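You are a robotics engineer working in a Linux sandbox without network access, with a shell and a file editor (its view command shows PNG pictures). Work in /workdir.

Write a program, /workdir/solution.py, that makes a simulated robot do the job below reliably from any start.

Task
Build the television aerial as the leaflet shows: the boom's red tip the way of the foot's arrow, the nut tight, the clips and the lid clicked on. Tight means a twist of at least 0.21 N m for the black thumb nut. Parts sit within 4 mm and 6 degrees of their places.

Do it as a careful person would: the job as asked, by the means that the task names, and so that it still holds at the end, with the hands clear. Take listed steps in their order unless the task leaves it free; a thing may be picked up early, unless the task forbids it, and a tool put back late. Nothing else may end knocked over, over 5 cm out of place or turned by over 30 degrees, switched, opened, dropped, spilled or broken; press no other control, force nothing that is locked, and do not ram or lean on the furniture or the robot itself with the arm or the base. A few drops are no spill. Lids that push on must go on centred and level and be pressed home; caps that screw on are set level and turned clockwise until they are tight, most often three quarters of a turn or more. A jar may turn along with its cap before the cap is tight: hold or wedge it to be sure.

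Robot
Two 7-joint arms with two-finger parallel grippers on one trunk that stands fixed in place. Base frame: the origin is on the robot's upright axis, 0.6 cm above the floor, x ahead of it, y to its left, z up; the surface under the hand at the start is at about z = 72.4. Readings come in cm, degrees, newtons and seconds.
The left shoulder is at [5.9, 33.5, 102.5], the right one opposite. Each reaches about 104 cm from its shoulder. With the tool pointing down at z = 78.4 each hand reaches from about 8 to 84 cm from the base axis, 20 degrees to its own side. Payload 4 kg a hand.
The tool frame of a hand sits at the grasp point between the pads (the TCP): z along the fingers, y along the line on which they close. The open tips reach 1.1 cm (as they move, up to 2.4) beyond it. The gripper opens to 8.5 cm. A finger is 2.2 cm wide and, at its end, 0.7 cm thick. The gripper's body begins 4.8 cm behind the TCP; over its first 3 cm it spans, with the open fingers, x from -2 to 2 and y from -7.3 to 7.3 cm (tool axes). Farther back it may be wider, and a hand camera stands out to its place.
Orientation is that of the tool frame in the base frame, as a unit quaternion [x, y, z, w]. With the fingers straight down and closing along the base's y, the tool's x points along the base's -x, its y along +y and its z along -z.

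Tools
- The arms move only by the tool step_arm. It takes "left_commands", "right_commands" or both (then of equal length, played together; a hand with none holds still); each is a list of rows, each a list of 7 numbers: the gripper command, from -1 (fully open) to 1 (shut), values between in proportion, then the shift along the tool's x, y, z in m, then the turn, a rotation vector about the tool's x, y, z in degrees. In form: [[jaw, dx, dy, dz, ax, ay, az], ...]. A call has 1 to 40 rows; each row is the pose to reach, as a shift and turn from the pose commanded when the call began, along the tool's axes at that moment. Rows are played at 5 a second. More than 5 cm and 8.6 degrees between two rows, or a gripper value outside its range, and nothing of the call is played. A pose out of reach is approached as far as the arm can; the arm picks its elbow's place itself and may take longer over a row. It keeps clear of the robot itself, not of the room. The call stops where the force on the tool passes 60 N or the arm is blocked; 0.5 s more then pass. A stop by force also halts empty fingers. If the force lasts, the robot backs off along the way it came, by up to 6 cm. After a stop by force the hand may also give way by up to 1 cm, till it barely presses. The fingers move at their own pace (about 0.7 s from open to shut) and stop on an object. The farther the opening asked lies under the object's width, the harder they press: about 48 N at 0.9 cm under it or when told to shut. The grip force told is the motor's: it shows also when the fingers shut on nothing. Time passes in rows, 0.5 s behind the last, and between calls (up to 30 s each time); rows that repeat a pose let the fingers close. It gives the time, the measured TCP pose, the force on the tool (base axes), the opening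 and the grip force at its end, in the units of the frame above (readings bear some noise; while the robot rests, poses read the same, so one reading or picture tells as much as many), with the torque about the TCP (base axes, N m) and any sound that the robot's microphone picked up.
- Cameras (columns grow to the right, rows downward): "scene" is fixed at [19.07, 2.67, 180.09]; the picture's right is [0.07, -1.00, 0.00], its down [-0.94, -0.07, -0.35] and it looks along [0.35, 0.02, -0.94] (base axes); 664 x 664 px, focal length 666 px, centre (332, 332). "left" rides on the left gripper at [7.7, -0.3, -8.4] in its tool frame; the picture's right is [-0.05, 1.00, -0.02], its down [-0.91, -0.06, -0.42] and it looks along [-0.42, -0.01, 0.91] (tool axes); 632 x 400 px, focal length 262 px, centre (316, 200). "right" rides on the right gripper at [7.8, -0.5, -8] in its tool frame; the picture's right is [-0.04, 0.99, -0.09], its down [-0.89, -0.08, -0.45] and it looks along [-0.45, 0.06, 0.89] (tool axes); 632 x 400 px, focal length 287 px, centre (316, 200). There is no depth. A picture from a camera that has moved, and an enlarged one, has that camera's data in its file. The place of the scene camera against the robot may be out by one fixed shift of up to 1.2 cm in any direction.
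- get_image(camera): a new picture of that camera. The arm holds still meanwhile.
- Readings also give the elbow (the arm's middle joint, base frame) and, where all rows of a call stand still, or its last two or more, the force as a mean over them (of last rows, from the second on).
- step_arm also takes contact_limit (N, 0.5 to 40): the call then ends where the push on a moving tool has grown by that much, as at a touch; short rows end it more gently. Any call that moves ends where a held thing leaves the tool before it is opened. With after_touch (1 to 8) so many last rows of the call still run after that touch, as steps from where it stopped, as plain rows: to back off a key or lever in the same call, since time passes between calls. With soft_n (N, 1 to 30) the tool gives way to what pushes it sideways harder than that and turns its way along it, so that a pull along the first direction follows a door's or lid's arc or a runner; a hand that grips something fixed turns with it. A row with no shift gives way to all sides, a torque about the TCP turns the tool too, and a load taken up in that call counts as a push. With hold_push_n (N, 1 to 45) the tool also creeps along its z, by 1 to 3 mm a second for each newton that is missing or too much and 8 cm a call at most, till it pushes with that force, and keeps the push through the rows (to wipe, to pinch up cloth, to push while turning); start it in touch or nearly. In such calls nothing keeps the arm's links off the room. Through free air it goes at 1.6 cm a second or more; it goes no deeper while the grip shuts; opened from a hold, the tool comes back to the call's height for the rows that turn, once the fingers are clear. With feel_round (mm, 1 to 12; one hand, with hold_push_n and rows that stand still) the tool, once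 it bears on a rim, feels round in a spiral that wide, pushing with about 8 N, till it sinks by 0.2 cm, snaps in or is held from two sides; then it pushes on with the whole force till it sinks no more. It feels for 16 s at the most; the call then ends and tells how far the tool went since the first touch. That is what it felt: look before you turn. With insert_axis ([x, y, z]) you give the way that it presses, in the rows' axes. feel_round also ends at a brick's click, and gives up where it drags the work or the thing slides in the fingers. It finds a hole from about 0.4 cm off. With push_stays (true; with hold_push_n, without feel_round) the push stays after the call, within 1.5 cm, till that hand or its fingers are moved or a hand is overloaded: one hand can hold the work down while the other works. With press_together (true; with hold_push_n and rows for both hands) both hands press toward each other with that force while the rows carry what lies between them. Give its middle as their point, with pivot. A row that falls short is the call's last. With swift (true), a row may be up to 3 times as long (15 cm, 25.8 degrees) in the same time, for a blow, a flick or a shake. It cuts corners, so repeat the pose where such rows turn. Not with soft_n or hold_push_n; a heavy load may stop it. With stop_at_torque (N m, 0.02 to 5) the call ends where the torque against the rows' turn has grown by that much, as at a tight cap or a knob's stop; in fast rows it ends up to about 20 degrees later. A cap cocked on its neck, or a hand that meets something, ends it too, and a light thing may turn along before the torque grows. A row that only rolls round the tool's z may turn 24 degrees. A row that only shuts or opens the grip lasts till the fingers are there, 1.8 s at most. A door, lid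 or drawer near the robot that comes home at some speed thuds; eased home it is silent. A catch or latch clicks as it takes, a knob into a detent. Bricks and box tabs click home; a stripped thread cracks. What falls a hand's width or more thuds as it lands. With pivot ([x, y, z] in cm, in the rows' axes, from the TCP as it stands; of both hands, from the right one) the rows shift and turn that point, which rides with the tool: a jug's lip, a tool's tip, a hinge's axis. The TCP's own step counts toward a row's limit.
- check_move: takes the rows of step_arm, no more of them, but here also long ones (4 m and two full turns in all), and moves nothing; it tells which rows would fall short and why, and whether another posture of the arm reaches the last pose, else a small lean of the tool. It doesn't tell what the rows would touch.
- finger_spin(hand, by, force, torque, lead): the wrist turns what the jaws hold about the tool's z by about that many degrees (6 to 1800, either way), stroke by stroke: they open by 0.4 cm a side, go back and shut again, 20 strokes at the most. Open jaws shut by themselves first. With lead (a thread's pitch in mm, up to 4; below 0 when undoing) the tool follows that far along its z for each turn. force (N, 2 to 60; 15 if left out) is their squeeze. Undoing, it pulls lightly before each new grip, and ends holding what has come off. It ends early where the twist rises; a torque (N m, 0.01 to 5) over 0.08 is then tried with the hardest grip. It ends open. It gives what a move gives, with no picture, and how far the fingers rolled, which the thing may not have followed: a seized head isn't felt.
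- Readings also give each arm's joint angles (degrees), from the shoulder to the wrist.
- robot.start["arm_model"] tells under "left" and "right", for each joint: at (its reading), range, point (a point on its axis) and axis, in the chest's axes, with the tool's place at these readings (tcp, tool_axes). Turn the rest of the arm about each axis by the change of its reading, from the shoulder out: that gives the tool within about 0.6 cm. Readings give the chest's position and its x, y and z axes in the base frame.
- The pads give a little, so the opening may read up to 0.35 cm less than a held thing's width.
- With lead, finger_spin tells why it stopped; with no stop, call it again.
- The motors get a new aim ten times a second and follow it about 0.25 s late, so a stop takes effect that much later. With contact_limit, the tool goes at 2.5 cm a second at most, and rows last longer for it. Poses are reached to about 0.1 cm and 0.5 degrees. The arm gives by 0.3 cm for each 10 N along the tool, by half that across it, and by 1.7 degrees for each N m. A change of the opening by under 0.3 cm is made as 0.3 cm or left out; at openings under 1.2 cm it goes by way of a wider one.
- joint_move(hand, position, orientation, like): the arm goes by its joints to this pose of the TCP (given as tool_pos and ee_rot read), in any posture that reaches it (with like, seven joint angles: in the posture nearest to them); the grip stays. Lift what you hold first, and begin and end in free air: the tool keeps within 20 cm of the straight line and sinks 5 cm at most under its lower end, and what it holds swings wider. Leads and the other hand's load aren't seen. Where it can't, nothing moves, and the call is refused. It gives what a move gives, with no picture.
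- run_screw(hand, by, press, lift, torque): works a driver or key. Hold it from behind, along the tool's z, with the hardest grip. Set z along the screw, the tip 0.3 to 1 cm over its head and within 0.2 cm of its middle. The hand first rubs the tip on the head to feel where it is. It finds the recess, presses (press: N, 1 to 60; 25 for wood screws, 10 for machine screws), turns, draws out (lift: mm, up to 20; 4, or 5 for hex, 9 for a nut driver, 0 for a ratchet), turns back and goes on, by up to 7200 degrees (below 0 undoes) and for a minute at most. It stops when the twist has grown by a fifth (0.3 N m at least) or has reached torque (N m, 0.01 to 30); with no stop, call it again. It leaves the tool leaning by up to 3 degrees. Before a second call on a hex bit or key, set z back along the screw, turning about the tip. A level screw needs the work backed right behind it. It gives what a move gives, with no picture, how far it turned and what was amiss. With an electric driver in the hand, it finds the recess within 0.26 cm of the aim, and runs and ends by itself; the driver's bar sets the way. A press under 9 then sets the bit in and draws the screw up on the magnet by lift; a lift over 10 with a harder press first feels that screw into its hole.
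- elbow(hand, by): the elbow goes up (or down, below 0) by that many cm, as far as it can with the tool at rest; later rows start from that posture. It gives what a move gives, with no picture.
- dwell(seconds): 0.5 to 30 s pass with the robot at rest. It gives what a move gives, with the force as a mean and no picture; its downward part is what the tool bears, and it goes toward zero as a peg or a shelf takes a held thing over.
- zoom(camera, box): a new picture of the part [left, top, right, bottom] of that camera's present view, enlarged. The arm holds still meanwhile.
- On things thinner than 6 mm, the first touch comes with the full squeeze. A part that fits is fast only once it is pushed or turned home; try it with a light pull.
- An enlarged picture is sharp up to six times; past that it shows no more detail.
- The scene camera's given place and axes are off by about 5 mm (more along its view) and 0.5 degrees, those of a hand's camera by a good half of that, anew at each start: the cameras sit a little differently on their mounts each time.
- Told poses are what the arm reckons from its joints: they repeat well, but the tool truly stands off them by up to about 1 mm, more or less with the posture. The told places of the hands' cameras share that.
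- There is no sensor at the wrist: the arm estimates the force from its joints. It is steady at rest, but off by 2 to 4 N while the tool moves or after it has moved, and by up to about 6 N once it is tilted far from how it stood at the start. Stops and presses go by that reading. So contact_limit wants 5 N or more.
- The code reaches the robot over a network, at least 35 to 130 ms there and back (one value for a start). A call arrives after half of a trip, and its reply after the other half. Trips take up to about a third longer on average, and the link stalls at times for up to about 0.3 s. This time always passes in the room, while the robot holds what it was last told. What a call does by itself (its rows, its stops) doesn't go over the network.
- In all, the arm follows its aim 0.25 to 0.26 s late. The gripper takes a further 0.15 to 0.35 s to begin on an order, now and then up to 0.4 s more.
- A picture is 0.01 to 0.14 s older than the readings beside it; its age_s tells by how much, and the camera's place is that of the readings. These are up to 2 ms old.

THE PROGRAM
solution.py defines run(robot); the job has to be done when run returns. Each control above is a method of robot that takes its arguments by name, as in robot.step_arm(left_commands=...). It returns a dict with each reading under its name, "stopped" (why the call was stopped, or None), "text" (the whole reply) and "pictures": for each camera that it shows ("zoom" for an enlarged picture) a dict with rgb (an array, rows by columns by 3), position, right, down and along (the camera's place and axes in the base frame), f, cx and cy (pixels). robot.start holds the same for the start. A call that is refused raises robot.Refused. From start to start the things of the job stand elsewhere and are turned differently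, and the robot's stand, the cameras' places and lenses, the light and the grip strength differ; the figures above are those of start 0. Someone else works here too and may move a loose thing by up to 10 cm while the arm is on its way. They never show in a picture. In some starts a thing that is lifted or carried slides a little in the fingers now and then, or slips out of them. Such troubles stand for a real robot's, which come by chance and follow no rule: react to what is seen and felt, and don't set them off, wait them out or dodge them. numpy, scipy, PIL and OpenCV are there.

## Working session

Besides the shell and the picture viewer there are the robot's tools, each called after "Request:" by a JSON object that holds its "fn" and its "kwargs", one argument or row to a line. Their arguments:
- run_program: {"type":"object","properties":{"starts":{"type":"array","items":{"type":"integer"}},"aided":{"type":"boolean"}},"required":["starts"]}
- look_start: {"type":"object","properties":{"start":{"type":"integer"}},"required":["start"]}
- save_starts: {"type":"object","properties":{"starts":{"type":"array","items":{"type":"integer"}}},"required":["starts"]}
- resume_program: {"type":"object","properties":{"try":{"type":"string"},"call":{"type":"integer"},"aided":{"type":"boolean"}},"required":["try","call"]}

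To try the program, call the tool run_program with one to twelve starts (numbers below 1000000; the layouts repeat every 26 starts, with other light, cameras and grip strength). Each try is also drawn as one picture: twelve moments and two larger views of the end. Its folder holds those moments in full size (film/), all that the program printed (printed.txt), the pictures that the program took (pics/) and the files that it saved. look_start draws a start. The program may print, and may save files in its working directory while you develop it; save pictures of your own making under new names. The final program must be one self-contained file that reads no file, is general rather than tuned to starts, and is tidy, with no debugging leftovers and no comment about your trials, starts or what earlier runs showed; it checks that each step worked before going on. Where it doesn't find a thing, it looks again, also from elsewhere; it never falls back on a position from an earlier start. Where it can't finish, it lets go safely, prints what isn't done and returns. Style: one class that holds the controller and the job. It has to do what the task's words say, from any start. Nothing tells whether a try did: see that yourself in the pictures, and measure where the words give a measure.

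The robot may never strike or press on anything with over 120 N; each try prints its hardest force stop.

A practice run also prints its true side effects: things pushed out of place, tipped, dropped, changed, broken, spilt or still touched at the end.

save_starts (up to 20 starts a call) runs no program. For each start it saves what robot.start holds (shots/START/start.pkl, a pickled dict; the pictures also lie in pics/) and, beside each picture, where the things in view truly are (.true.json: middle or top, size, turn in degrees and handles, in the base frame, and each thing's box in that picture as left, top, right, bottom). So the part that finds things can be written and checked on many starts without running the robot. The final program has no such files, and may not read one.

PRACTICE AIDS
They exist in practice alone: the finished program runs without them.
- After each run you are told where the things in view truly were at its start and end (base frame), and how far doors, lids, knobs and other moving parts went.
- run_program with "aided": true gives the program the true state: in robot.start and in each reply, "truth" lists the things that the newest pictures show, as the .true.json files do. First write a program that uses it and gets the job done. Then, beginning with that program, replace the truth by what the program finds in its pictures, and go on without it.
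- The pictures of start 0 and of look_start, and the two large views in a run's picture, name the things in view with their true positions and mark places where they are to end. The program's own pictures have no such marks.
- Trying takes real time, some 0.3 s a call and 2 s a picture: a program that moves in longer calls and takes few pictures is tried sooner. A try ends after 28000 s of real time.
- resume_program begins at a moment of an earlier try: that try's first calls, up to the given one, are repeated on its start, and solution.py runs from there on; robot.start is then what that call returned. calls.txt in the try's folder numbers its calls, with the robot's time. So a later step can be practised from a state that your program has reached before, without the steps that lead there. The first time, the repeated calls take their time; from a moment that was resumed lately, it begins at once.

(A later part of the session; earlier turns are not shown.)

```bash
cd /workdir && cat src/20_vision.py src/25_find.py
```

```text
# ---------------------------------------------------------------- fitting models to pictures

PROFILE_STEP = 0.02
TONE_STEP = np.float32(1e-4)  # pictures are kept as 16-bit logarithms, so that contrast doesn't depend on the light


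def make_view(picture, hand, camera, screens):
    """A picture with its camera's pose and the placed models that may stand in the way."""
    tone = cv2.GaussianBlur(np.log1p(picture["rgb"] / np.float32(25)), (0, 0), 0.8)
    return SimpleNamespace(tone=(tone / TONE_STEP).astype(np.uint16), camera=camera, eye=camera[:3, 3],
                           f=picture["f"], centre=np.array([picture["cx"], picture["cy"]]) - 0.5,
                           hand=hand, screens=screens, coarse=None)


def screened(view, bodies):
    return SimpleNamespace(**{**vars(view), "screens": view.screens + list(bodies)})


def project(view, points):
    local = (points - view.eye) @ view.camera[:3, :3]
    return view.centre + view.f * local[..., :2] / np.maximum(local[..., 2:], 0.1)


def in_sight(view, points):
    pixels = project(view, points)
    seen = ((pixels > 3) & (pixels < np.array(view.tone.shape[1::-1]) - 4)).all(1)
    for screen in view.screens:
        back = inv(screen.pose)
        seen[seen] = ~hidden(screen.model, carry(back, points[seen]), carry(back, view.eye), 0.0)
    return seen


def tone_at(view, points):
    return TONE_STEP * cv2.remap(view.tone, project(view, points).astype(np.float32), None, cv2.INTER_LINEAR,
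                                 borderMode=cv2.BORDER_REPLICATE)


def outline(model, pose, view):
    """The model's edge points that the view shows, with their tangents and normals."""
    eye = carry(inv(pose), view.eye)
    across = np.cross(model.tangents, unit(eye - model.points))
    normals = unit(across)
    points = model.points + normals * model.radii[:, None]
    seen = (np.linalg.norm(across, axis=1) > 0.3) & ~hidden(model, points, eye)
    points = carry(pose, points)
    seen[seen] = in_sight(view, points[seen])
    return points[seen], model.tangents[seen] @ pose[:3, :3].T, normals[seen] @ pose[:3, :3].T


def edge_profiles(view, points, tangents, normals, reach):
    """For each point, how much like a sharp edge (0 to 1) the picture is along its normal."""
    pixel = np.linalg.norm(points - view.eye, axis=1).mean() / view.f
    steps = round(reach / PROFILE_STEP)
    line = points[:, None] + normals[:, None] * (np.arange(-steps, steps + 1) * PROFILE_STEP)[:, None]
    tone = np.mean([tone_at(view, line + t * tangents[:, None]) for t in (-0.1, -0.03, 0.03, 0.1)], 0)
    width = max(pixel / PROFILE_STEP, 1.2)
    slope = np.linalg.norm(ndimage.gaussian_filter1d(tone, 0.7 * width, axis=1, order=1), axis=2) * width
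    around = ndimage.gaussian_filter1d(slope, 2.5 * width, axis=1)
    return np.maximum(slope - around, 0) / (0.5 * slope + 0.008)


def fit(pairs, pose, slack, swing, pivot=(0, 0, 0), ray=(0, 0, 0), stretch=0.0, axes=np.eye(3)):
    """Moves a model onto the edges of the pictures.

    pairs are (model, view); slack (cm) and swing (degrees, about the pivot) tell for each of the axes
    how far the pose may be off, ray is a further doubt along one line and stretch the doubt in size.
    Gives the pose, the change of size and a score: the share of the edges that were found.
    """
    chance = np.random.default_rng(0)
    doubt = np.diag(np.r_[np.ones(3) * slack, np.radians(np.ones(3) * swing), stretch + 1e-5] ** 2)
    for block in (doubt[:3, :3], doubt[3:6, 3:6]):
        block[:] = axes @ block @ axes.T
    doubt[:3, :3] += np.outer(ray, ray)
    stiffness, moved = inv(doubt), np.zeros(7)
    for reach, blurs in ((1.2, (0.14, 0.1, 0.07)), (0.6, (0.07, 0.05)), (0.4, ()), (0.4, ())):
        centre, sized = carry(pose, pivot), pose @ np.diag([*np.ones(3) + moved[6], 1])
        profiles, effects = [], []
        for model, view in pairs:
            points, tangents, normals = outline(model, sized, view)
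            if len(points) > 5:
                profiles.append(edge_profiles(view, points, tangents, normals, reach))
                effects.append(np.c_[normals, np.cross(points - centre, normals),
                                     ((points - pose[:3, 3]) * normals).sum(1)])
        if not profiles:
            return SimpleNamespace(pose=pose, growth=1.0, score=0.0, count=0)
        profiles, effects = np.vstack(profiles), np.vstack(effects)
        offsets = np.linspace(-reach, reach, profiles.shape[1])
        step, spread = np.zeros(7), doubt * (1.0 if reach > 1 else 0.15)
        for blur in blurs:
            soft = ndimage.gaussian_filter1d(ndimage.maximum_filter1d(
                profiles, 1 + 2 * round(blur / PROFILE_STEP / 2), axis=1), blur / PROFILE_STEP / 2, axis=1)
            soft[:, [0, -1]] = 0
            for _ in range(2):
                tries = np.vstack([step, chance.multivariate_normal(step, spread, 500)])
                cells = np.clip((tries @ effects.T + reach) / PROFILE_STEP + 0.5, 0, len(offsets) - 1)
                merit = soft[np.arange(len(soft)), cells.astype(int)].mean(1)
                merit -= 0.002 * ((tries + moved) @ stiffness * (tries + moved)).sum(1)
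                best = tries[np.argsort(-merit)[:30]]
                step = best[0]
                spread = 0.6 * (best - step).T @ (best - step) / len(best) + 0.03 * spread
        for window in (0.06, 0.05, 0.04, 0.04, 0.04, 0.04):
            miss = offsets - (effects @ step)[:, None]
            pull = profiles ** 2 * np.exp(-0.5 * (miss / window) ** 2)
            weights = pull.max(1) / 0.08 ** 2
            wanted = (pull * miss).sum(1) / (pull.sum(1) + 1e-9)
            step = step + np.linalg.solve(effects.T * weights @ effects + stiffness,
                                          effects.T @ (weights * wanted) - stiffness @ (moved + step))
        moved += step
        pose = shift(*(centre + step[:3])) @ turn(*np.degrees(step[3:6])) @ shift(*-centre) @ pose
    score = np.minimum(np.sqrt(pull.max(1)) / 0.6, 1).sum() / (len(pull) + 15)
    return SimpleNamespace(pose=pose, growth=1 + moved[6], score=score, count=len(pull))


# ---------------------------------------------------------------- finding things in wide pictures

RED, ORANGE, YELLOW, BLUE = (1, -1.8, 0.8), (1, -1, 0), (0.3, 0.7, -1), (-0.3, -0.7, 1)
GREEN, LIGHT, DARK, GREY = (-0.5, 1, -0.5), (0.4, 0.3, 0.3), (-0.4, -0.3, -0.3), None
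HUE = np.float32([[1, -1, 0], [0, 1, -1], [0.12, 0.12, 0.12]]).T
BOARD_THICKNESS, MAT_THICKNESS, MAT_DEPTH = 0.8, 0.5, 24.0
UPRIGHT = turn()
PLAIN = ("nut", "lid")  # other things are easily mistaken for these
SURE = 1.4  # the merit from which a find is beyond doubt

# How far above the table a part may lie, and the places to try there if its colour doesn't give it away.
Perch = namedtuple("Perch", "height places", defaults=[()])

# The turns (about x, y) with which a part can come to rest other than upright.
TUMBLES = {"foot": [], "boom": [(90, 0), (180, 0), (-90, 0)], "nut": [(0, 47), (0, 90), (0, 180)],
           "dipole": [(0, 55), (0, 90), (0, 180)], "lid": [(0, 90), (90, 0), (0, 180)],
           "balun": [(0, 124), (130, 0), (0, 180)], **dict.fromkeys(ROD_LENGTH, [(0, 90), (0, 180)])}

# The patch that gives a part away: its colour, its least width, its reach, and its place on the part.
PATCHES = {"foot": (RED, 1.0, 2.2, (5.2, 0, 1.2)), "boom": (RED, 0.6, 1.8, (20.0, 0, 1.1)),
           "yellow": (YELLOW, 1.0, 2.6, (0, 0, 1.9)), "orange": (ORANGE, 1.0, 2.6, (0, 0, 1.9)),
           "blue": (BLUE, 1.0, 2.6, (0, 0, 1.9)), "dipole": (LIGHT, 2.0, 4.0, (0, 0, 2.5)),
           "lid": (GREY, 2.0, 4.0, (0, 0, 0.75)), "reflector": (GREY, 0.9, 2.4, (0, 0, 1.9)),
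           "nut": (GREY, 1.4, 2.2, (0, 0, 1.1)), "balun": (GREEN, 0.3, 4.0, (0, 0, 0.2))}


def on_level(view, pixels, z):
    """Where the rays of the pixels meet the height z."""
    rays = np.c_[(pixels - view.centre) / view.f, np.ones(len(pixels))] @ view.camera[:3, :3].T
    return view.eye + rays * (z - view.eye[2]) / np.minimum(rays[:, 2:], -0.05)


def disc(width):
    return cv2.getStructuringElement(cv2.MORPH_ELLIPSE, (int(width) | 1,) * 2)


def find_board(views, level):
    """The green board: the pose of its top's middle (y along its length), its half sizes, its hue in each camera."""
    step, greens = 0.25, {}
    grid = np.stack(np.meshgrid(np.arange(30, 100, step), np.arange(-70, 75, step), level), -1)[:, :, 0]
    votes, strips = np.zeros(grid.shape[:2]), grid.reshape(20, -1, 3)
    for hand in {view.hand for view in views}:
        own = [view for view in views if view.hand == hand]
        seen = np.reshape([in_sight(view, strip) for view in own for strip in strips], (-1, *votes.shape))
        hues = np.array([cv2.medianBlur(tone_at(view, grid), 3) @ HUE[:, :2] for view in own])
        greenness = np.minimum(-hues[seen][:, 0], hues[seen][:, 1])
        greens[hand] = np.median(hues[seen][greenness > np.percentile(greenness, 70)], 0)
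        votes += (np.where(np.linalg.norm(hues - greens[hand], axis=3) < 0.1, 1.1, -1) * seen).sum(0)
    green = cv2.morphologyEx((votes > 0).astype(np.uint8), cv2.MORPH_OPEN, disc(5))
    labels, _ = ndimage.label(cv2.morphologyEx(green, cv2.MORPH_CLOSE, disc(15)))
    points = grid[labels == 1 + np.bincount(labels.ravel(), minlength=2)[1:].argmax()]
    spans = {yaw: np.percentile(carry(turn(z=-yaw), points), (0.2, 99.8), axis=0) for yaw in np.arange(-30, 30, 0.25)}
    yaw = min(spans, key=lambda yaw: np.ptp(spans[yaw], axis=0)[:2].prod())
    return SimpleNamespace(pose=turn(z=yaw) @ shift(*spans[yaw].mean(0)), hues=greens,
                           half=np.ptp(spans[yaw], axis=0)[:2] / 2 + 0.1)


def find_border(views, board, side, beyond, colour):
    """At which of the distances beyond one end of the board the table's look changes most toward the colour."""
    grid = np.stack(np.meshgrid(np.arange(-30, -2, 0.5), side * (board.half[1] + beyond), -1.0), -1)[:, :, 0]
    points = carry(board.pose, grid)
    change = sum(ndimage.gaussian_filter1d(tone_at(view, points) @ np.float32(colour), 3, axis=0, order=1)
                 * in_sight(view, points.reshape(-1, 3)).reshape(grid.shape[:2]) for view in views)
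    return side * (board.half[1] + np.median(beyond[change.argmax(0)]))


def find_room(views, board):
    """What the hands keep out of: the wall on the right, the leaflet behind, the valves past the mat's left end."""
    wall = find_border(views, board, -1, np.arange(9, 25, 0.2), DARK)
    mat = find_border(views, board, 1, np.arange(0.5, 9, 0.1), ORANGE)
    leaflet, leaflet_size, _ = box((0, 10), 29, (0, 29))
    solids = [box(100, (wall - 20, wall), (-5, 100)),
              (shift(board.half[0] + 2, 0, -1.3) @ turn(y=17) @ leaflet, leaflet_size, False),
              box(10.2, (mat, 90), (-5, 0.5)), box((-10.2, -6), (mat + 0.3, 90), (-5, 7.3)),
              box((-6, 0), (mat + 1.3, 90), (-5, 7.3)), box((0, 5), (mat + 1.3, 90), (-5, 10.6)),
              box((5, 10.2), (mat + 0.3, 90), (-5, 10.6)), box((-11, 50), (mat + 12, 90), (-5, 13))]
    return body(make_model(solids, pitch=2.0), board.pose)


def ground_level(board, point):
    """The board's top over the board, the mat's elsewhere."""
    inside = (np.abs(carry(inv(board.pose), point)[:2]) < board.half).all()
    return board.pose[2, 3] - (0.0 if inside else BOARD_THICKNESS)


def in_work_area(board, point):
    """On the mat, on the board or near them, but short of the leaflet with its pictures of the parts."""
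    (x, y, _), (depth, length) = carry(inv(board.pose), point), board.half
    return -MAT_DEPTH - depth < x < depth + (2.5 if abs(y) < 26 else 8) and -14 - length < y < length + 6


def anchor_of(kind, model):
    return np.multiply(PATCHES[kind][3], model.scale)


def coarse(view, level):
    """The view at a millimetre a pixel, with a map of its edges for each of twelve directions."""
    if view.coarse is None:
        factor = min(1.0, (view.eye[2] - level) / view.f / 0.1)
        tone = cv2.resize(view.tone, None, fx=factor, fy=factor, interpolation=cv2.INTER_AREA)
        down, right = np.gradient(TONE_STEP * tone, axis=(0, 1))
        slopes = [np.linalg.norm(np.float32(np.cos(a)) * down - np.float32(np.sin(a)) * right, axis=2)
                  for a in np.arange(12) * np.pi / 12]
        edges = [np.maximum(slopes[k] - 1.5 * slopes[k - 6] - 0.003, 0) for k in range(12)]
        edges = [cv2.dilate(np.rint(255 * edge / (edge + 0.025)).astype(np.uint8), disc(3)) for edge in edges]
        edges = [cv2.GaussianBlur(edge, (0, 0), 1.0) for edge in edges]
        view.coarse = SimpleNamespace(**{**vars(view), "tone": tone, "edges": np.array(edges), "f": view.f * factor,
                                         "centre": (view.centre + 0.5) * factor - 0.5})
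    return view.coarse


def patches(view, kind, level):
    """Spots that have the colour and size of the part's patch, as (strength, pixel)."""
    colour, least, reach, _ = PATCHES[kind]
    per_cm = view.f / (view.eye[2] - level) / 2
    tone = cv2.medianBlur((view.tone // 100).astype(np.uint8), int(3.6 * least * per_cm) | 1)
    tone = tone[::2, ::2] * TONE_STEP * 100
    around = np.array([tone - np.roll(tone, np.rint(reach * per_cm * np.r_[np.cos(a), np.sin(a)]).astype(int), (0, 1))
                       for a in np.arange(16) * np.pi / 8])
    contrast = np.linalg.norm(around @ HUE, axis=3) if colour is GREY else around @ np.float32(colour)
    relief = np.sort(contrast, axis=0)[2:6].mean(0)
    if colour is GREY:
        relief *= np.clip(1.5 - np.linalg.norm(tone @ HUE[:, :2], axis=2) / 0.2, 0, 1) * (around.mean((0, 3)) < 0.3)
    relief = cv2.GaussianBlur(np.maximum(relief, 0), (0, 0), reach * per_cm / 4)
    peaks = np.argwhere((relief == ndimage.maximum_filter(relief, int(2 * per_cm))) & (relief > 0.015))
    return [(relief[row, column], 2 * np.array([[column, row]])) for row, column in peaks]


def edge_match(view, model, pose, moves):
    """How well the model's outline lies on a coarse view's edges after each of the small moves."""
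    points, tangents, _ = outline(model, pose, view)
    way = np.rint(heading((project(view, points + 0.1 * tangents) - project(view, points)).T) / 15).astype(int) % 12
    at = project(view, points @ moves[:, :3, :3].swapaxes(1, 2) + moves[:, None, :3, 3])
    at = np.clip(np.rint(at).astype(int), 0, np.array(view.tone.shape[1::-1]) - 1)
    return view.edges[way, at[..., 1], at[..., 0]].sum(1) / 255 / (len(way) + 0.1 * len(model.points))


def guesses(view, kind, model, pixel, board, tumbled, height):
    """The likeliest poses of a part whose patch is at the pixel, as (match, pose)."""
    anchor = anchor_of(kind, model)
    level = ground_level(board, on_level(view, pixel, board.pose[2, 3] + 1 + height)[0]) + height
    step = min(10.0, np.degrees(0.35 / np.linalg.norm(model.points - anchor, axis=1).max()))
    nudges = np.array([shift(x, y) for x, y in itertools.product(np.linspace(-1, 1, 11), repeat=2)])
    found = []
    for rest, period in resting_ways(kind, tumbled):
        spot = on_level(view, pixel, level + carry(rest, anchor)[2] - carry(rest, model.points)[:, 2].min())[0]
        poses = [shift(*spot) @ turn(z=yaw) @ rest @ shift(*-anchor) for yaw in np.arange(0, period, step)]
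        matches = np.array([edge_match(view, model, pose, nudges) for pose in poses])
        best = matches.max(1)
        found += [(best[peak], nudges[matches[peak].argmax()] @ poses[peak])
                  for peak in np.flatnonzero(best == ndimage.maximum_filter1d(best, int(60 / step), mode="wrap"))]
    return sorted(found, key=lambda guess: -guess[0])


def resting_ways(kind, tumbled):
    """The ways in which a part may lie, each with the turn after which it looks the same again."""
    period = {"foot": 360, "boom": 360, "nut": 1}.get(kind, 180)
    turns = [(0, 0)] + TUMBLES[kind] * (tumbled or kind in ROD_LENGTH)
    return [(turn(x, y), period if (x + y) % 180 == 0 else 360) for x, y in turns]


def propped(views, model, pose, anchor, eye):
    """Of the poses that look alike from the eye, but lie higher or slant, the one that suits the coarse views best."""
    centre, reach = carry(pose, anchor), np.linalg.norm(model.points - anchor, axis=1).max()
    ray = unit(eye - centre)
    hinge = unit(np.cross(pose[:3, (model.high - model.low).argmax()], ray))
    ways = np.array(list(itertools.product(range(-2, 12), range(-round(reach), round(reach) + 1)))) * 0.4
    moves = np.array([shift(*centre + rise * ray) @ turn(*hinge * np.degrees(slant / reach)) @ shift(*-centre)
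                      for rise, slant in ways])
    match = sum(edge_match(view, model, pose, moves) for view in views)
    return moves[(match - 0.02 * np.abs(ways).sum(1)).argmax()] @ pose


def has_colour(views, kind, point, board):
    """Whether the point has the colour of this kind of rod's clip; the board shows each camera's colour cast."""
    hues = [tone_at(view, point[None, None])[0, 0] @ HUE[:, :2] - board.hues[view.hand]
            for view in views if in_sight(view, point[None])[0]]
    if kind not in ROD_LENGTH or not hues:
        return kind not in ROD_LENGTH
    red, yellow = np.median(hues, 0)
    if red + yellow > 0.45:
        return kind == ("orange" if red - 0.1 * yellow > 0.48 else "yellow")
    return kind == ("blue" if red + yellow < -0.22 else "reflector")


def leads(views, kind, model, board, known=(), near=None, tumbled=False, height=0.0, places=()):
    """Rough sightings of a part as (guesses, view): the clear ones first, then the best of the rest."""
    level, spots = board.pose[2, 3] + height, []
    for view in views:
        small = coarse(view, level)
        for strength, pixel in [(1.0, project(small, place[None])) for place in places] or patches(small, kind, level):
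            ray = np.vstack([on_level(small, pixel, level + z) for z in np.arange(-1, 8.5, 0.25)])
            spot = ray[8]
            if in_work_area(board, spot) and in_sight(view, spot[None])[0] and depth_in(known, ray) < 0.4:
                away = 0 if near is None else np.linalg.norm(spot - near)
                spots.append((strength / (1 + away / 10), spot, small, pixel))
    tried, faint = [], []
    for _, spot, small, pixel in sorted(spots, key=lambda spot: -spot[0]):
        if len(tried) < 40 + 2 * len(places) and sum(np.linalg.norm(spot - other) < 2 for other in tried) < 3:
            tried.append(spot)
            likely = guesses(small, kind, model, pixel, board, tumbled, height)
            if likely[0][0] > 0.6 or near is not None and len(tried) <= 3:
                yield likely, small
            else:
                faint.append((likely, small))
    yield from sorted(faint, key=lambda lead: -lead[0][0][0])[:5 + len(places)]


def tilt_doubt(kind, angle):
    """The foot and the boom lie flat; the small parts may be propped up on something."""
    return (0.3, 0.3, 2) if kind in ("foot", "boom") else (angle, angle, 2)


def looks_hollow(view, model, pose):
    """Whether there are edges within the lid's upper face; its top is plain."""
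    across = np.linspace(-0.84, 0.84, 30)
    face = carry(pose, np.stack(np.meshgrid(across, across, float(tilt(pose) < 90)), -1)[:, :, 0] * model.high)
    edges = ndimage.gaussian_gradient_magnitude(tone_at(view, face).mean(2), 1.0)
    return np.percentile(edges.ravel() * in_sight(view, face.reshape(-1, 3)), 95) > 0.08


def close_fit(views, kind, model, pose):
    """The fit to close views. A poor one is sought further off, and lid and nut may lie the other way up."""
    anchor, pairs = anchor_of(kind, model), [(model, view) for view in views]
    swing, axes = ((1, 3, 1), pose[:3, :3]) if kind in RIBS else (tilt_doubt(kind, 3), np.eye(3))
    fits = [fit(pairs, pose, 0.25, swing, model.middle, axes=axes)]
    rolls = [180] if kind in PLAIN else []
    if fits[0].score < 0.65:
        rolls += [0, 90, -90] if kind in ROD_LENGTH else [0]
    for roll in rolls:
        rolled = fits[0].pose @ shift(*anchor) @ turn(y=roll) @ shift(*-anchor)
        fits.append(fit(pairs, rolled, 0.7, tilt_doubt(kind, 10), model.middle))
        fits[-1].score -= 0.05
    bar = 0.2 if kind == "lid" and looks_hollow(views[-1], model, fits[0].pose) else 0.5
    return max(fits, key=lambda found: (found.score - bar) * found.count)


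def measure_foot(views, level):
    """Finds the foot when neither the kit's size nor the board's height is known: its pose and scale, or None."""
    everywhere = SimpleNamespace(pose=shift(z=level), half=np.array([200.0, 200.0]))
    best, best_score = None, 0.6
    for likely, small in leads(views, "foot", part_model("foot", 1.0), everywhere):
        own = [view for view in views if view.hand == small.hand]
        first = fit([(part_model("foot", 1.0), view) for view in own if view.eye is small.eye], likely[0][1], 0.4,
                    (0.1, 0.1, 2), ray=2.5 * unit(likely[0][1][:3, 3] - small.eye)).pose
        for scale in (0.92, 0.96, 1.0, 1.04, 1.08):
            found = fit([(part_model("foot", scale), view) for view in own],
                        placed(first, small.eye + scale * (first[:3, 3] - small.eye)), 0.15, (0.1, 0.1, 1),
                        ray=0.8 * unit(first[:3, 3] - small.eye), stretch=0.02)
            if found.score > best_score:
                best, best_score = SimpleNamespace(pose=found.pose, scale=scale * found.growth), found.score
        if best_score > 0.75:
            break
    return best


def search(views, kind, model, board, known=(), mirages=(), near=None, tumbled=False, perches=(Perch(0),), wary=False):
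    """The best fit of a part to the views that is neither a known part nor a mirage, or None.

    near is where it was last. A part that has tumbled may lie on any face, and also on the foot or the boom.
    """
    best, best_merit, anchor = None, 1.34 if wary and kind in PLAIN else 1.08, anchor_of(kind, model)
    others = [part for part in known if not (tumbled and part.kind in ("foot", "boom"))]
    if tumbled:
        views = [screened(view, [part for part in known if part.built]) for view in views]
    sightings = [leads(views, kind, model, board, others, near, tumbled, *perch) for perch in perches]
    for likely, small in itertools.chain(*sightings):
        own = [view for view in views if view.hand == small.hand]
        for match, pose in likely[:4]:
            if match < 0.8 * likely[0][0]:
                break
            if tumbled:
                pose = propped([view.coarse for view in own], model, pose, anchor, small.eye)
            found = fit([(model, view) for view in own], pose, 0.25, tilt_doubt(kind, 6), anchor,
                        0.8 * unit(carry(pose, anchor) - small.eye))
            spot = carry(found.pose, anchor)
            nearness = 0 if near is None else max(1 - np.linalg.norm((spot - near)[:2]) / 18, 0)
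            merit = match + found.score + 0.06 * nearness
            taken = [*known, *mirages] if merit < SURE else known
            if (merit > best_merit and has_colour(own, kind, spot, board)
                    and depth_in(taken, spot) < 0.1 and clearance([body(model, found.pose)], taken) > -0.45):
                best, best_merit = found, merit
        if best_merit > (SURE if kind in PLAIN else 1.3):
            break
    return best
```

```bash
cd /workdir && cat src/30_plan.py; sed -n 1,260p src/40_job.py
```

```text
# ---------------------------------------------------------------- reach, paths and grips

SIDE_OF = {"left": 1, "right": -1}
OTHER = {"left": "right", "right": "left"}
WIDE_OPEN = 8.5
STAND_OFF = 6.5  # how far short of a grip the hand stops to look
FIRM = 1.0  # a narrower grip pinches a wire, round which the part can roll
TOPPLED = 51  # a part that is tilted by more is righted from hand to hand


def arm_of(start, hand):
    """An arm's joint axes as they stand at the start, its shoulder and the lengths of its links."""
    told, chest = start["arm_model"][hand], shift(*start["chest position"])
    chest[:3, :3] = np.transpose(start["chest axes"])
    tool = shift(*told["tcp"])
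    tool[:3, :3] = Rotation.from_matrix(np.transpose(told["tool_axes"])).as_matrix()
    points, tool = carry(chest, told["point"]), chest @ tool
    upper, fore, wrist = np.linalg.norm(np.diff([*points[1::2], tool[:3, 3]], axis=0), axis=1)
    return SimpleNamespace(points=points, axes=unit(told["axis"] @ chest[:3, :3].T), angles=np.array(told["at"]),
                           limits=np.transpose(told["range"]) + [[4], [-4]], tool=tool, shoulder=points[1],
                           upper=upper, fore=fore, wrist=wrist, side=SIDE_OF[hand])


def stance(arm, angles):
    """Where the arm's joints and its tool are at these joint angles."""
    moved, points, axes = np.eye(4), [], []
    for point, axis, angle in zip(arm.points, arm.axes, angles - arm.angles):
        moved = moved @ shift(*point) @ turn(*axis * angle) @ shift(*-point)
        points.append(carry(moved, point))
        axes.append(moved[:3, :3] @ axis)
    return SimpleNamespace(points=np.array(points), axes=np.array(axes), tool=moved @ arm.tool)


def joint_angles(arm, tool, like):
    """The joint angles near the given ones that put the tool at the pose; the upper arm's roll is kept."""
    angles, free = np.array(like, float), [0, 1, 3, 4, 5, 6]
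    for _ in range(40):
        now = stance(arm, angles)
        miss = np.r_[(tool - now.tool)[:3, 3], 0.5 * turn_of(tool @ inv(now.tool))]
        if np.linalg.norm(miss) < 0.01:
            break
        effects = np.c_[np.radians(np.cross(now.axes, now.tool[:3, 3] - now.points)), 0.5 * now.axes][free]
        step = np.linalg.solve(effects @ effects.T + 1e-4 * np.eye(6), effects @ miss)
        angles[free] += step / max(1.0, np.abs(step).max() / 15)
    return np.clip(angles, *arm.limits)


def elbow_up(arm, tool):
    """The joint angles that put the tool at the pose with the elbow up."""
    stand = posture(arm, tool)
    rough = [stand.inboard, 35, 0, 90, arm.side * stand.roll, stand.bend, -arm.side * stand.twist]
    return joint_angles(arm, tool, rough)


def posture(arm, tools):
    """How the arm stands, elbow up, at each of the tool poses: the forearm's roll, the wrist's bend and its twist."""
    x, z = tools[..., :3, 0], tools[..., :3, 2]
    out = tools[..., :3, 3] - arm.wrist * z - arm.shoulder
    reach = np.linalg.norm(out, axis=-1, keepdims=True)
    along = np.minimum((reach ** 2 + arm.upper ** 2 - arm.fore ** 2) / (2 * reach), arm.upper)
    elbow = unit(out) * along + unit(UP - out * out[..., 2:] / reach ** 2) * np.sqrt(arm.upper ** 2 - along ** 2)
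    fore, hinge = unit(out - elbow), unit(np.cross(UP, out))
    return SimpleNamespace(out=out, reach=reach[..., 0], inboard=-arm.side * heading(out.T),
                           roll=heading([(np.cross(hinge, fore) * z).sum(-1), (hinge * z).sum(-1)]),
                           bend=np.degrees(np.arccos(np.clip((fore * z).sum(-1), -1, 1))),
                           twist=heading([(fore * x).sum(-1), (np.cross(x, fore) * z).sum(-1)]))


def effort(arm, tools, most_lean=42.0):
    """What each of the tool poses costs the arm; infinite where it, or its stand-off, is out of reach."""
    stand = posture(arm, tools)
    lean = np.degrees(np.arccos(np.clip(-tools[..., 2, 2], -1, 1)))
    reaches = np.array([stand.reach, np.linalg.norm(stand.out - STAND_OFF * tools[..., :3, 2], axis=-1)])
    cost = ((lean / 25) ** 2 + (stand.twist / 140) ** 4 + (stand.inboard / 60) ** 2
            + np.maximum(stand.reach - 62, 0) / 10 + np.maximum(22 - stand.bend, 0) / 15)
    possible = ((lean < most_lean) & (np.abs(stand.twist) < 160) & (np.abs(stand.roll) < 125) & (stand.bend > 12)
                & (stand.bend < 108) & (reaches.min(0) > 27) & (reaches.max(0) < arm.upper + arm.fore - 1.5)
                & (stand.inboard < 72))
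    return np.where(possible, cost, np.inf)


def feasible(costs):
    """The indices of the finite costs, the least first."""
    return np.argsort(costs)[:np.isfinite(costs).sum()]


def raised(arm, angles, height):
    """The joint angles with the tool taken up to that height, and drawn in where the arm is too short for it."""
    tool = stance(arm, angles).tool
    if tool[2, 3] > height - 0.2:
        return angles
    tool[2, 3] = height
    stand = posture(arm, tool)
    excess = max(stand.reach - (arm.upper + arm.fore - 0.6), 0)
    return joint_angles(arm, shift(*-excess * unit(stand.out)) @ tool, angles)


def joint_path(arm, *stops):
    """The tool's poses while all joints turn evenly from each set of angles to the next."""
    for start, end in zip(stops, stops[1:]):
        count = max(apart(stance(arm, start).tool, stance(arm, end).tool) / 1.5, np.abs(end - start).max() / 5)
        yield from (stance(arm, angles).tool for angles in np.linspace(start, end, 2 + int(count))[1:])


def sweep(arm, start, goal):
    """Poses along the straight line, the wrist turning the way round that its range allows."""
    (yaw, lean), (last_yaw, last_lean) = yaw_and_lean(start), yaw_and_lean(goal)
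    twist = posture(arm, goal).twist - posture(arm, start).twist
    swing = twist + wrap(last_yaw - yaw - twist)
    count = 2 + int(max(apart(start, goal) / 2, abs(swing) / 6, np.linalg.norm(last_lean - lean) / 6))
    return [tool_pose(start[:3, 3] + u * (goal - start)[:3, 3], yaw + u * swing, lean + u * (last_lean - lean))
            for u in np.linspace(0, 1, count)]


def paced(path, stride):
    """One pose a row along the path, easing in and out."""
    path = np.array(path)
    turns = Rotation.from_matrix(path[:, :3, :3])
    rows = np.maximum(np.linalg.norm(np.diff(path[:, :3, 3], axis=0), axis=1) / stride,
                      np.degrees((turns[1:] * turns[:-1].inv()).magnitude()) / 8.0)
    marks = np.r_[0, np.cumsum(rows + 1e-6)]
    speeds = np.r_[0.4, np.ones(int(marks[-1] + 0.2)), 0.6, 0.3] if marks[-1] > 1 else np.ones(1)
    at = np.minimum(np.cumsum(speeds) / speeds.sum(), 1) * marks[-1]
    poses = np.tile(np.eye(4), (len(at), 1, 1))
    poses[:, :3, :3] = Slerp(marks, turns)(at).as_matrix()
    poses[:, :3, 3] = np.transpose([np.interp(at, marks, path[:, axis, 3]) for axis in range(3)])
    return poses


@lru_cache(maxsize=None)
def grips(kind, scale):
    """The ways to hold a part: tool poses in its frame, each with the width between the pads and a cost."""
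    found = []

    def add(point, facing, width, depths, cost=0.0, pitches=range(-180, 180, 10), flips=(0, 180)):
        for pitch, flip, (rank, depth) in itertools.product(pitches, flips, enumerate(depths)):
            pose = (shift(*np.multiply(point, scale)) @ facing @ turn(x=180) @ turn(y=pitch) @ turn(z=flip)
                    @ shift(z=depth * scale - tip_reach(width * scale)))
            found.append((pose, width * scale, cost + 0.35 * rank ** 2))

    crosswise, steep = turn(z=90), range(-40, 41, 10)
    if kind in ROD_LENGTH:
        add((0, 0, 2.35), crosswise, 1.58, (0.6, 0.3, 0.1), 0.0, range(-60, 61, 10))
        add((0, 0, 0.7), UPRIGHT, 2.36, (0.55, 0.3), 1.5, range(70, 291, 10))
        add((0, 0, 1.2), crosswise, 1.58, (0.6, 0.3), 1.5, range(130, 231, 10))
        outs = [out for out in (2.7, 3.5, 4.4, 5.3, 6.2, 8.5, 11.0) if out < ROD_LENGTH[kind] / 2 - 0.7]
        for out, side, roll, slant in itertools.product(outs, SIDES, range(0, 360, 9), range(-48, 49, 12)):
            by_corner = (0.52 - 1.1 * abs(np.sin(np.radians(slant)))) / np.cos(np.radians(slant))
            add((0, side * out, 2.35), turn(y=roll) @ crosswise, 0.76, (0.8, 0.5, min(by_corner, 0.35)), 0.3 * out,
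                [slant])
    elif kind == "dipole":
        add((0, 0, 2.5), crosswise, 4.0, (0.8, 0.4))
        for y in (-5.5, -3.8, 3.8, 5.5):
            add((0, y, 2.5), crosswise, 3.0, (0.9,), 0.6 * abs(y))
            for side, roll in itertools.product(SIDES, range(45, 136, 9)):
                add((1.2 * side, y, 2.5), turn(y=side * roll) @ crosswise, 0.64, (0.7,), 0.8 * abs(y), steep)
    elif kind == "foot":
        add((0, 0, 5.3), UPRIGHT, 2.42, (2.6, 1.8, 1.0), 0.0, steep)
    elif kind == "boom":
        for x, flip, roll in itertools.product((-5.5, -3.4, 0, 3.4, 5.5, 6.6), (0, 180), range(0, 360, 90)):
            hole_unseen = x > 0 if flip == 0 else x < 0
            if roll % 180 == 0 or all(abs(x - rib) > 2 for rib in itertools.chain(*RIBS.values())):
                add((x, 0, 0.75), turn(x=roll), 1.49, (0.4, 0.1, -0.2), 0.4 * abs(x) + 2 * hole_unseen, steep, [flip])
    elif kind == "nut":
        for yaw in range(0, 180, 15):
            add((0, 0, 1.2), turn(z=yaw), 2.8, (0.65, 0.4, 0.1))
    elif kind == "lid":
        add((0, 0, 0.67), crosswise, 4.56, (0.27, 0.02))
        add((0, 0, 0.67), UPRIGHT, 5.16, (0.27, 0.02), 0.3)
    else:
        add((0, 0, 1.1), UPRIGHT, 1.4, (0.4, 0.25))
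        add((0, 0, 1.1), crosswise, 1.3, (0.4, 0.25), 1.0)
        for facing, width in ((UPRIGHT, 3.76), (crosswise, 3.16)):
            add((0, 0, 0.08), facing, width, (0.5, 0.3), 0.0, range(90, 271, 10))
    poses, widths, costs = (np.array(column) for column in zip(*found))
    return SimpleNamespace(poses=poses, widths=widths, costs=costs)


def meetings(giving, taking, side, points):
    """Poses for a part at which two hands with these grips face each other, the giver on the given side."""
    y = side * unit(taking[:3, 2] - giving[:3, 2])
    x = unit(np.cross(giving[:3, 2] + taking[:3, 2] + 0.001 * giving[:3, 0], y))
    frame = shift(*taking[:3, 3])
    frame[:3, :3] = np.c_[x, y, np.cross(x, y)]
    turns = [turn(z=yaw) @ turn(y=roll) @ inv(frame) for yaw in (0, -25, 25) for roll in range(0, 360, 30)]
    return np.concatenate([shift(*point) @ turns for point in points])


def alike(kind):
    """The turns after which a part fits its seat just the same."""
    return [turn(z=yaw) for yaw in range(0, 360, {"foot": 360, "boom": 360, "nut": 30}.get(kind, 180))]


def misfit(kind, pose, seat):
    """How far a part is from its seat: the shift in the seat's axes, and the angle."""
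    off = inv(seat) @ pose
    angle = tilt(off) if kind == "nut" else min(np.linalg.norm(turn_of(off @ same)) for same in alike(kind))
    return off[:3, 3], angle


# ---------------------------------------------------------------- the controller and the job

ROUGH_LEVEL = 73.5  # the table's height, give or take 2 cm, till the board is measured
SEEN = 0.58  # the score from which a fit counts
NUT_TORQUE = 0.45
TRIES = 10

# A step of the leaflet: the part, what it goes on, its seat there, and how far above the seat it enters.
Step = namedtuple("Step", "kind base seat entry")
STEPS = [Step("boom", "foot", (0, 0, 5.5), 2.6), Step("nut", "foot", (0, 0, 7.0), 1.1),
         *[Step(kind, "boom", (RIBS[kind][0], 0, 0.45), 1.1) for kind in ("dipole", "reflector")],
         Step("balun", "dipole", (0, 0, 1.93), 1.4), Step("lid", "dipole", (0, 0, 2.85), 0.6),
         *[Step(kind, "boom", (x, 0, 0.45), 1.1) for kind in ("blue", "yellow", "orange") for x in RIBS[kind]]]


class AerialBuilder:
    """Drives the robot through the leaflet's steps. A step that goes wrong raises RuntimeError and is tried again."""

    def __init__(self, robot):
        self.robot, self.last = robot, dict(robot.start)
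        self.arms = {hand: arm_of(robot.start, hand) for hand in SIDE_OF}
        self.opening = dict.fromkeys(SIDE_OF, WIDE_OPEN)
        self.mount_error = {hand: np.eye(4) for hand in SIDE_OF}
        self.held = {}
        self.parts, self.reserved, self.mirages, self.misses = [], [], [], []
        self.board = self.site = self.scale = self.room = None
        self.clicks = self.setbacks = 0
        self.aerial_moved = False

    # ------------------------------------------------------------ what is known of the parts

    def part(self, kind):
        return next(part for part in self.parts if part.kind == kind)

    def known(self, *apart_from):
        return [part for part in self.parts if part.known and all(part is not other for other in apart_from)]

    def built(self):
        return [part for part in self.parts if part.built]

    def lose(self, part, how):
        """Gives a part up as missing. If a hunt's find hasn't been borne out since, it was a mirage."""
        self.mirages += [body(part.model, part.pose)] * part.doubted
        part.known = part.built
        self.aerial_moved |= part.built
        raise RuntimeError(f"the {part.kind} {how}")

    # ------------------------------------------------------------ readings and moves

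    def call(self, name, **arguments):
        """Calls a control of the robot, and keeps track of clicks and of what the hands hold."""
        reply = getattr(self.robot, name)(**arguments)
        self.last.update(reply)
        self.clicks += any(sound in str(reply.get("heard")) for sound in ("snap", "click"))
        for hand, part in list(self.held.items()):
            motion = self.pose(hand) @ inv(part.pose @ part.grip)
            for carried in self.built() if part.built else [part]:
                carried.pose = motion @ carried.pose
            if self.width(hand) < 0.25 or "left the tool" in str(reply["stopped"]):
                self.lose(self.held.pop(hand), "slipped out of the fingers")
        return reply

    def pose(self, hand):
        pose = shift(*self.last[f"{hand}_tool_pos"])
        pose[:3, :3] = Rotation.from_quat(self.last[f"{hand}_ee_rot"]).as_matrix()
        return pose

    def joints(self, hand):
        return np.array(self.last[f"{hand}_joint angles"])

    def width(self, hand):
        return self.last[f"{hand}_width"]

    def push(self, hand):
        return self.last[f"{hand}_contact_force"][2]

    def play(self, hand, rows, **options):
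        """Plays rows of shifts (cm) and turns; tells whether the call was stopped."""
        jaw = np.clip(1 - 2 * self.opening[hand] / WIDE_OPEN, -1, 1)
        rows = np.c_[np.full(len(rows), jaw), np.multiply(rows, [0.01] * 3 + [1] * 3)].round(6)
        return bool(self.call("step_arm", **{f"{hand}_commands": rows.tolist()}, **options)["stopped"])

    def follow(self, hand, path, stride=3.0, **options):
        """Moves the tool along the poses; tells whether it was stopped or fell short."""
        start = self.pose(hand)
        poses = paced([start, *path], stride)
        for chunk in np.array_split(poses, -(-len(poses) // 40)):
            rows, start = [[*step[:3, 3], *turn_of(step)] for step in inv(start) @ chunk], chunk[-1]
            if self.play(hand, rows, **options) or apart(self.pose(hand), start) > 3.0:
                return True
        return False

    def swing(self, hand, angles):
        """Goes to the joint angles, which keeps the elbow up; tells whether it was stopped."""
        path = list(joint_path(self.arms[hand], self.joints(hand), angles))
        try:
            return bool(self.call("joint_move", hand=hand, position=path[-1][:3, 3].tolist(), like=angles.tolist(),
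                                  orientation=Rotation.from_matrix(path[-1][:3, :3]).as_quat().tolist())["stopped"])
        except self.robot.Refused:
            return self.follow(hand, path)

    def feel(self, hand, goal, force=6.0, stride=0.35):
        """Moves gently toward the goal; tells whether it met something."""
        return self.follow(hand, [goal], stride, contact_limit=force)

    def jaws(self, hand, opening):
        if abs(opening - self.opening[hand]) > 0.05:
            self.opening[hand] = opening
            self.play(hand, np.zeros((2, 6)))

    def back_off(self, hand, way=STAND_OFF):
        self.follow(hand, [self.pose(hand) @ shift(z=-way)], 2.0)

    def lift(self, hand, height):
        self.follow(hand, [shift(z=height) @ self.pose(hand)], 1.2)

    # ------------------------------------------------------------ keeping clear

    def floor(self, sunk=0.0):
        return body(self.room.floor, self.board.pose @ shift(z=-BOARD_THICKNESS - sunk))

    def hand_body(self, hand):
        return body(hand_model(round(self.width(hand), 1)), self.pose(hand))

    def obstacles(self, apart_from):
        return self.known(apart_from) + [self.room]

    def load(self, hand, tool):
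        """The hand and what it holds, with the tool at the given pose."""
        bodies = [body(self.hand_body(hand).model, tool)]
        if hand in self.held:
            bodies.append(body(self.held[hand].model, tool @ inv(self.held[hand].grip)))
        return bodies

    def route(self, hand, goal):
        """The lowest free way to the goal, as joint angles; with no room to turn on it, by way of mid-table."""
        arm, start, others = self.arms[hand], self.pose(hand), [self.hand_body(OTHER[hand])]
        if self.room is not None:
            others += self.obstacles(self.held.get(hand)) + [self.board, self.floor()]
        ends = [(pose, clearance(self.load(hand, pose), others) - 0.3) for pose in (start, goal)]

        def is_free(stops, widening):
            """Near the ends the way may be as tight as they are; away from them the margin widens."""
            for pose in joint_path(arm, *stops):
                margin = min(1.8, *(room + widening * np.linalg.norm((pose - end)[:2, 3]) for end, room in ends))
                if clearance(self.load(hand, pose), others, margin) < margin:
                    return False
            return True

        def way_out(angles):
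            """From under something that overhangs, the hand first goes back or sideways."""
            tool = stance(arm, angles).tool
            steps = [way * far for far in (0, 4, 8, 12, 16) for way in (-tool[:3, 2], *np.eye(2, 3), *-np.eye(2, 3))]
            for step in steps[4:]:
                out = joint_angles(arm, shift(*step) @ tool, angles)
                if (is_free([angles, out], 0.0) and clearance(self.load(hand, stance(arm, out).tool), others) > 0
                        and is_free([out, raised(arm, out, ROUGH_LEVEL + 24)], 0.15)):
                    return out
            return angles

        first, last, (low, high) = self.joints(hand), elbow_up(arm, goal), sorted((start[2, 3], goal[2, 3]))
        leaving, arriving, middle = way_out(first), way_out(last), elbow_up(arm, tool_pose((48, 20 * arm.side, low), 0))
        for vias in ([], [np.r_[middle[:6], angles[6]] for angles in (first, last)]):
            for height in (low, *np.arange(high if high < low + 8 else low + 4, ROUGH_LEVEL + 38, 3.0)):
                stops = [leaving, *(raised(arm, angles, height) for angles in (leaving, *vias, arriving)), arriving]
                if is_free(stops, 0.15):
                    return [b for a, b in zip([first, *stops], [*stops, last]) if np.any(a != b)]
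        raise RuntimeError(f"no free way for the {hand} hand")

    def travel(self, hand, goal):
        """Takes the hand through free air to the goal."""
        if any(self.swing(hand, angles) for angles in self.route(hand, goal)) or apart(self.pose(hand), goal) > 2.0:
            raise RuntimeError(f"the {hand} hand was held up on its way")

    def park(self, hand):
        goal = tool_pose((40, 42, 103) if hand == "left" else (62, -29, 104), 0)
        if apart(self.pose(hand), goal) > 3:
            self.travel(hand, goal)

    # ------------------------------------------------------------ looking

    def view(self, hand, picture):
        camera = shift(*picture["position"])
        camera[:3, :3] = Rotation.from_matrix(np.c_[picture["right"], picture["down"], picture["along"]]).as_matrix()
        fingers = body(hand_model(round(self.width(hand), 1), False), self.pose(hand))
        return make_view(picture, hand, camera @ self.mount_error[hand], [fingers, self.hand_body(OTHER[hand])])

    def zoom(self, hand, corner, size):
        return self.call("zoom", camera=hand, box=np.r_[corner, corner + size].astype(int).tolist())["pictures"]["zoom"]

    def sharp_view(self, hand):
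        """The camera's whole view, put together from four enlarged quarters."""
        whole = self.call("get_image", camera=hand)["pictures"][hand]["rgb"]
        height, width = whole.shape[0] // 2, whole.shape[1] // 2
        rgb = np.zeros((4 * height, 4 * width, 3), np.float32)
        for x, y in ((width, height), (0, height), (width, 0), (0, 0)):
            quarter = self.zoom(hand, np.array([x, y]), (width, height))
            gain = whole[y:y + height, x:x + width].mean((0, 1)) / quarter["rgb"].mean((0, 1))
            rgb[2 * y:2 * (y + height), 2 * x:2 * (x + width)] = np.minimum(quarter["rgb"] * gain, 255)
        return self.view(hand, {**quarter, "rgb": rgb})

    def close_views(self, hand, point, span):
        """The camera's view, and an enlarged one that takes in the span round the point."""
        wide = self.view(hand, self.call("get_image", camera=hand)["pictures"][hand])
        whole = np.array(wide.tone.shape[1::-1])
        size = whole * np.clip(span * wide.f / np.linalg.norm(point - wide.eye) / whole[1], 0.2, 0.7)
        corner = np.clip(project(wide, point) - size / 2, 0, whole - size)
        return [wide, self.view(hand, self.zoom(hand, corner, size))]

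    def calibrate(self, hand):
        """Finds how the camera really sits on the hand, from the finger pads at three openings."""
        side, pairs = SIDE_OF[hand], []
        self.park(OTHER[hand])
        self.travel(hand, tool_pose((40, 12 * side, ROUGH_LEVEL + 13), -90 * side))
        for opening in (2.0, 5.0, WIDE_OPEN):
            self.jaws(hand, opening)
            view = self.sharp_view(hand)
            view.screens = []
            pairs.append((pad_model(self.width(hand)), view))
        tool = self.pose(hand)
        found = max((fit(pairs, tool @ shift(z=z), 0.3, 0.3, carry(inv(tool), view.eye)) for z in (0, -0.4, 0.4)),
                    key=lambda found: found.score)
        if found.score > 0.75:
            self.mount_error[hand] = self.mount_error[hand] @ inv(view.camera) @ tool @ inv(found.pose) @ view.camera

    def overlook(self, hand, x, y, yaw=0.0):
        self.park(OTHER[hand])
        self.travel(hand, tool_pose((x, y, ROUGH_LEVEL + 30), yaw, (8 + x / 7, 0)))
        self.jaws(hand, WIDE_OPEN)
        return self.sharp_view(hand)

    def survey(self, offset=0.0):
        """Views of the whole table from above."""
        return [self.overlook(hand, x - offset, y + offset, -4 * offset)
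                for hand, inner, outer in (("right", -8, -29), ("left", 14, 36))
                for x, y in ((36, (inner + outer) / 2), (54, inner), (71, inner), (71, outer), (54, outer))]

    def views_over(self, point):
        """Views from above of the table round the point, taken with an empty hand."""
        x, y = np.clip(point[0] - 6, 32, 66), np.clip(point[1], -22, 40)
        hand = min(SIDE_OF, key=lambda hand: (hand in self.held, SIDE_OF[hand] * (3 - y)))
        return [self.overlook(hand, x + ahead, y + aside) for ahead, aside in ((5, -7), (-3, 0), (5, 8))]

    def take_stock(self):
        """Measures the kit's size, the board and the room round it, and finds the parts."""
        views = self.survey(2.0 * (self.setbacks % 3))
        foot = measure_foot(views, ROUGH_LEVEL)
        if foot is None:
            raise RuntimeError("the foot is nowhere to be seen")
        board = self.board = find_board(views, foot.pose[2, 3])
        depth, length = board.half
        board.model = make_model([box(depth + 0.3, length + 0.3, (-BOARD_THICKNESS, 0))], pitch=1.0)
        self.room = find_room(views, board)
        self.room.floor = make_model([box(100, 100, (-20, 0))], pitch=30.0)
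        site = board.pose @ shift(-depth - 12.5, 0, -BOARD_THICKNESS) @ turn(z=90)
        self.site = site @ shift((3.0 - site[1, 3]) / site[1, 0])
        self.scale = round(foot.scale, 3)
        model = part_model("boom", self.scale)
        boom = search(views, "boom", model, board)
        if boom is not None:
```

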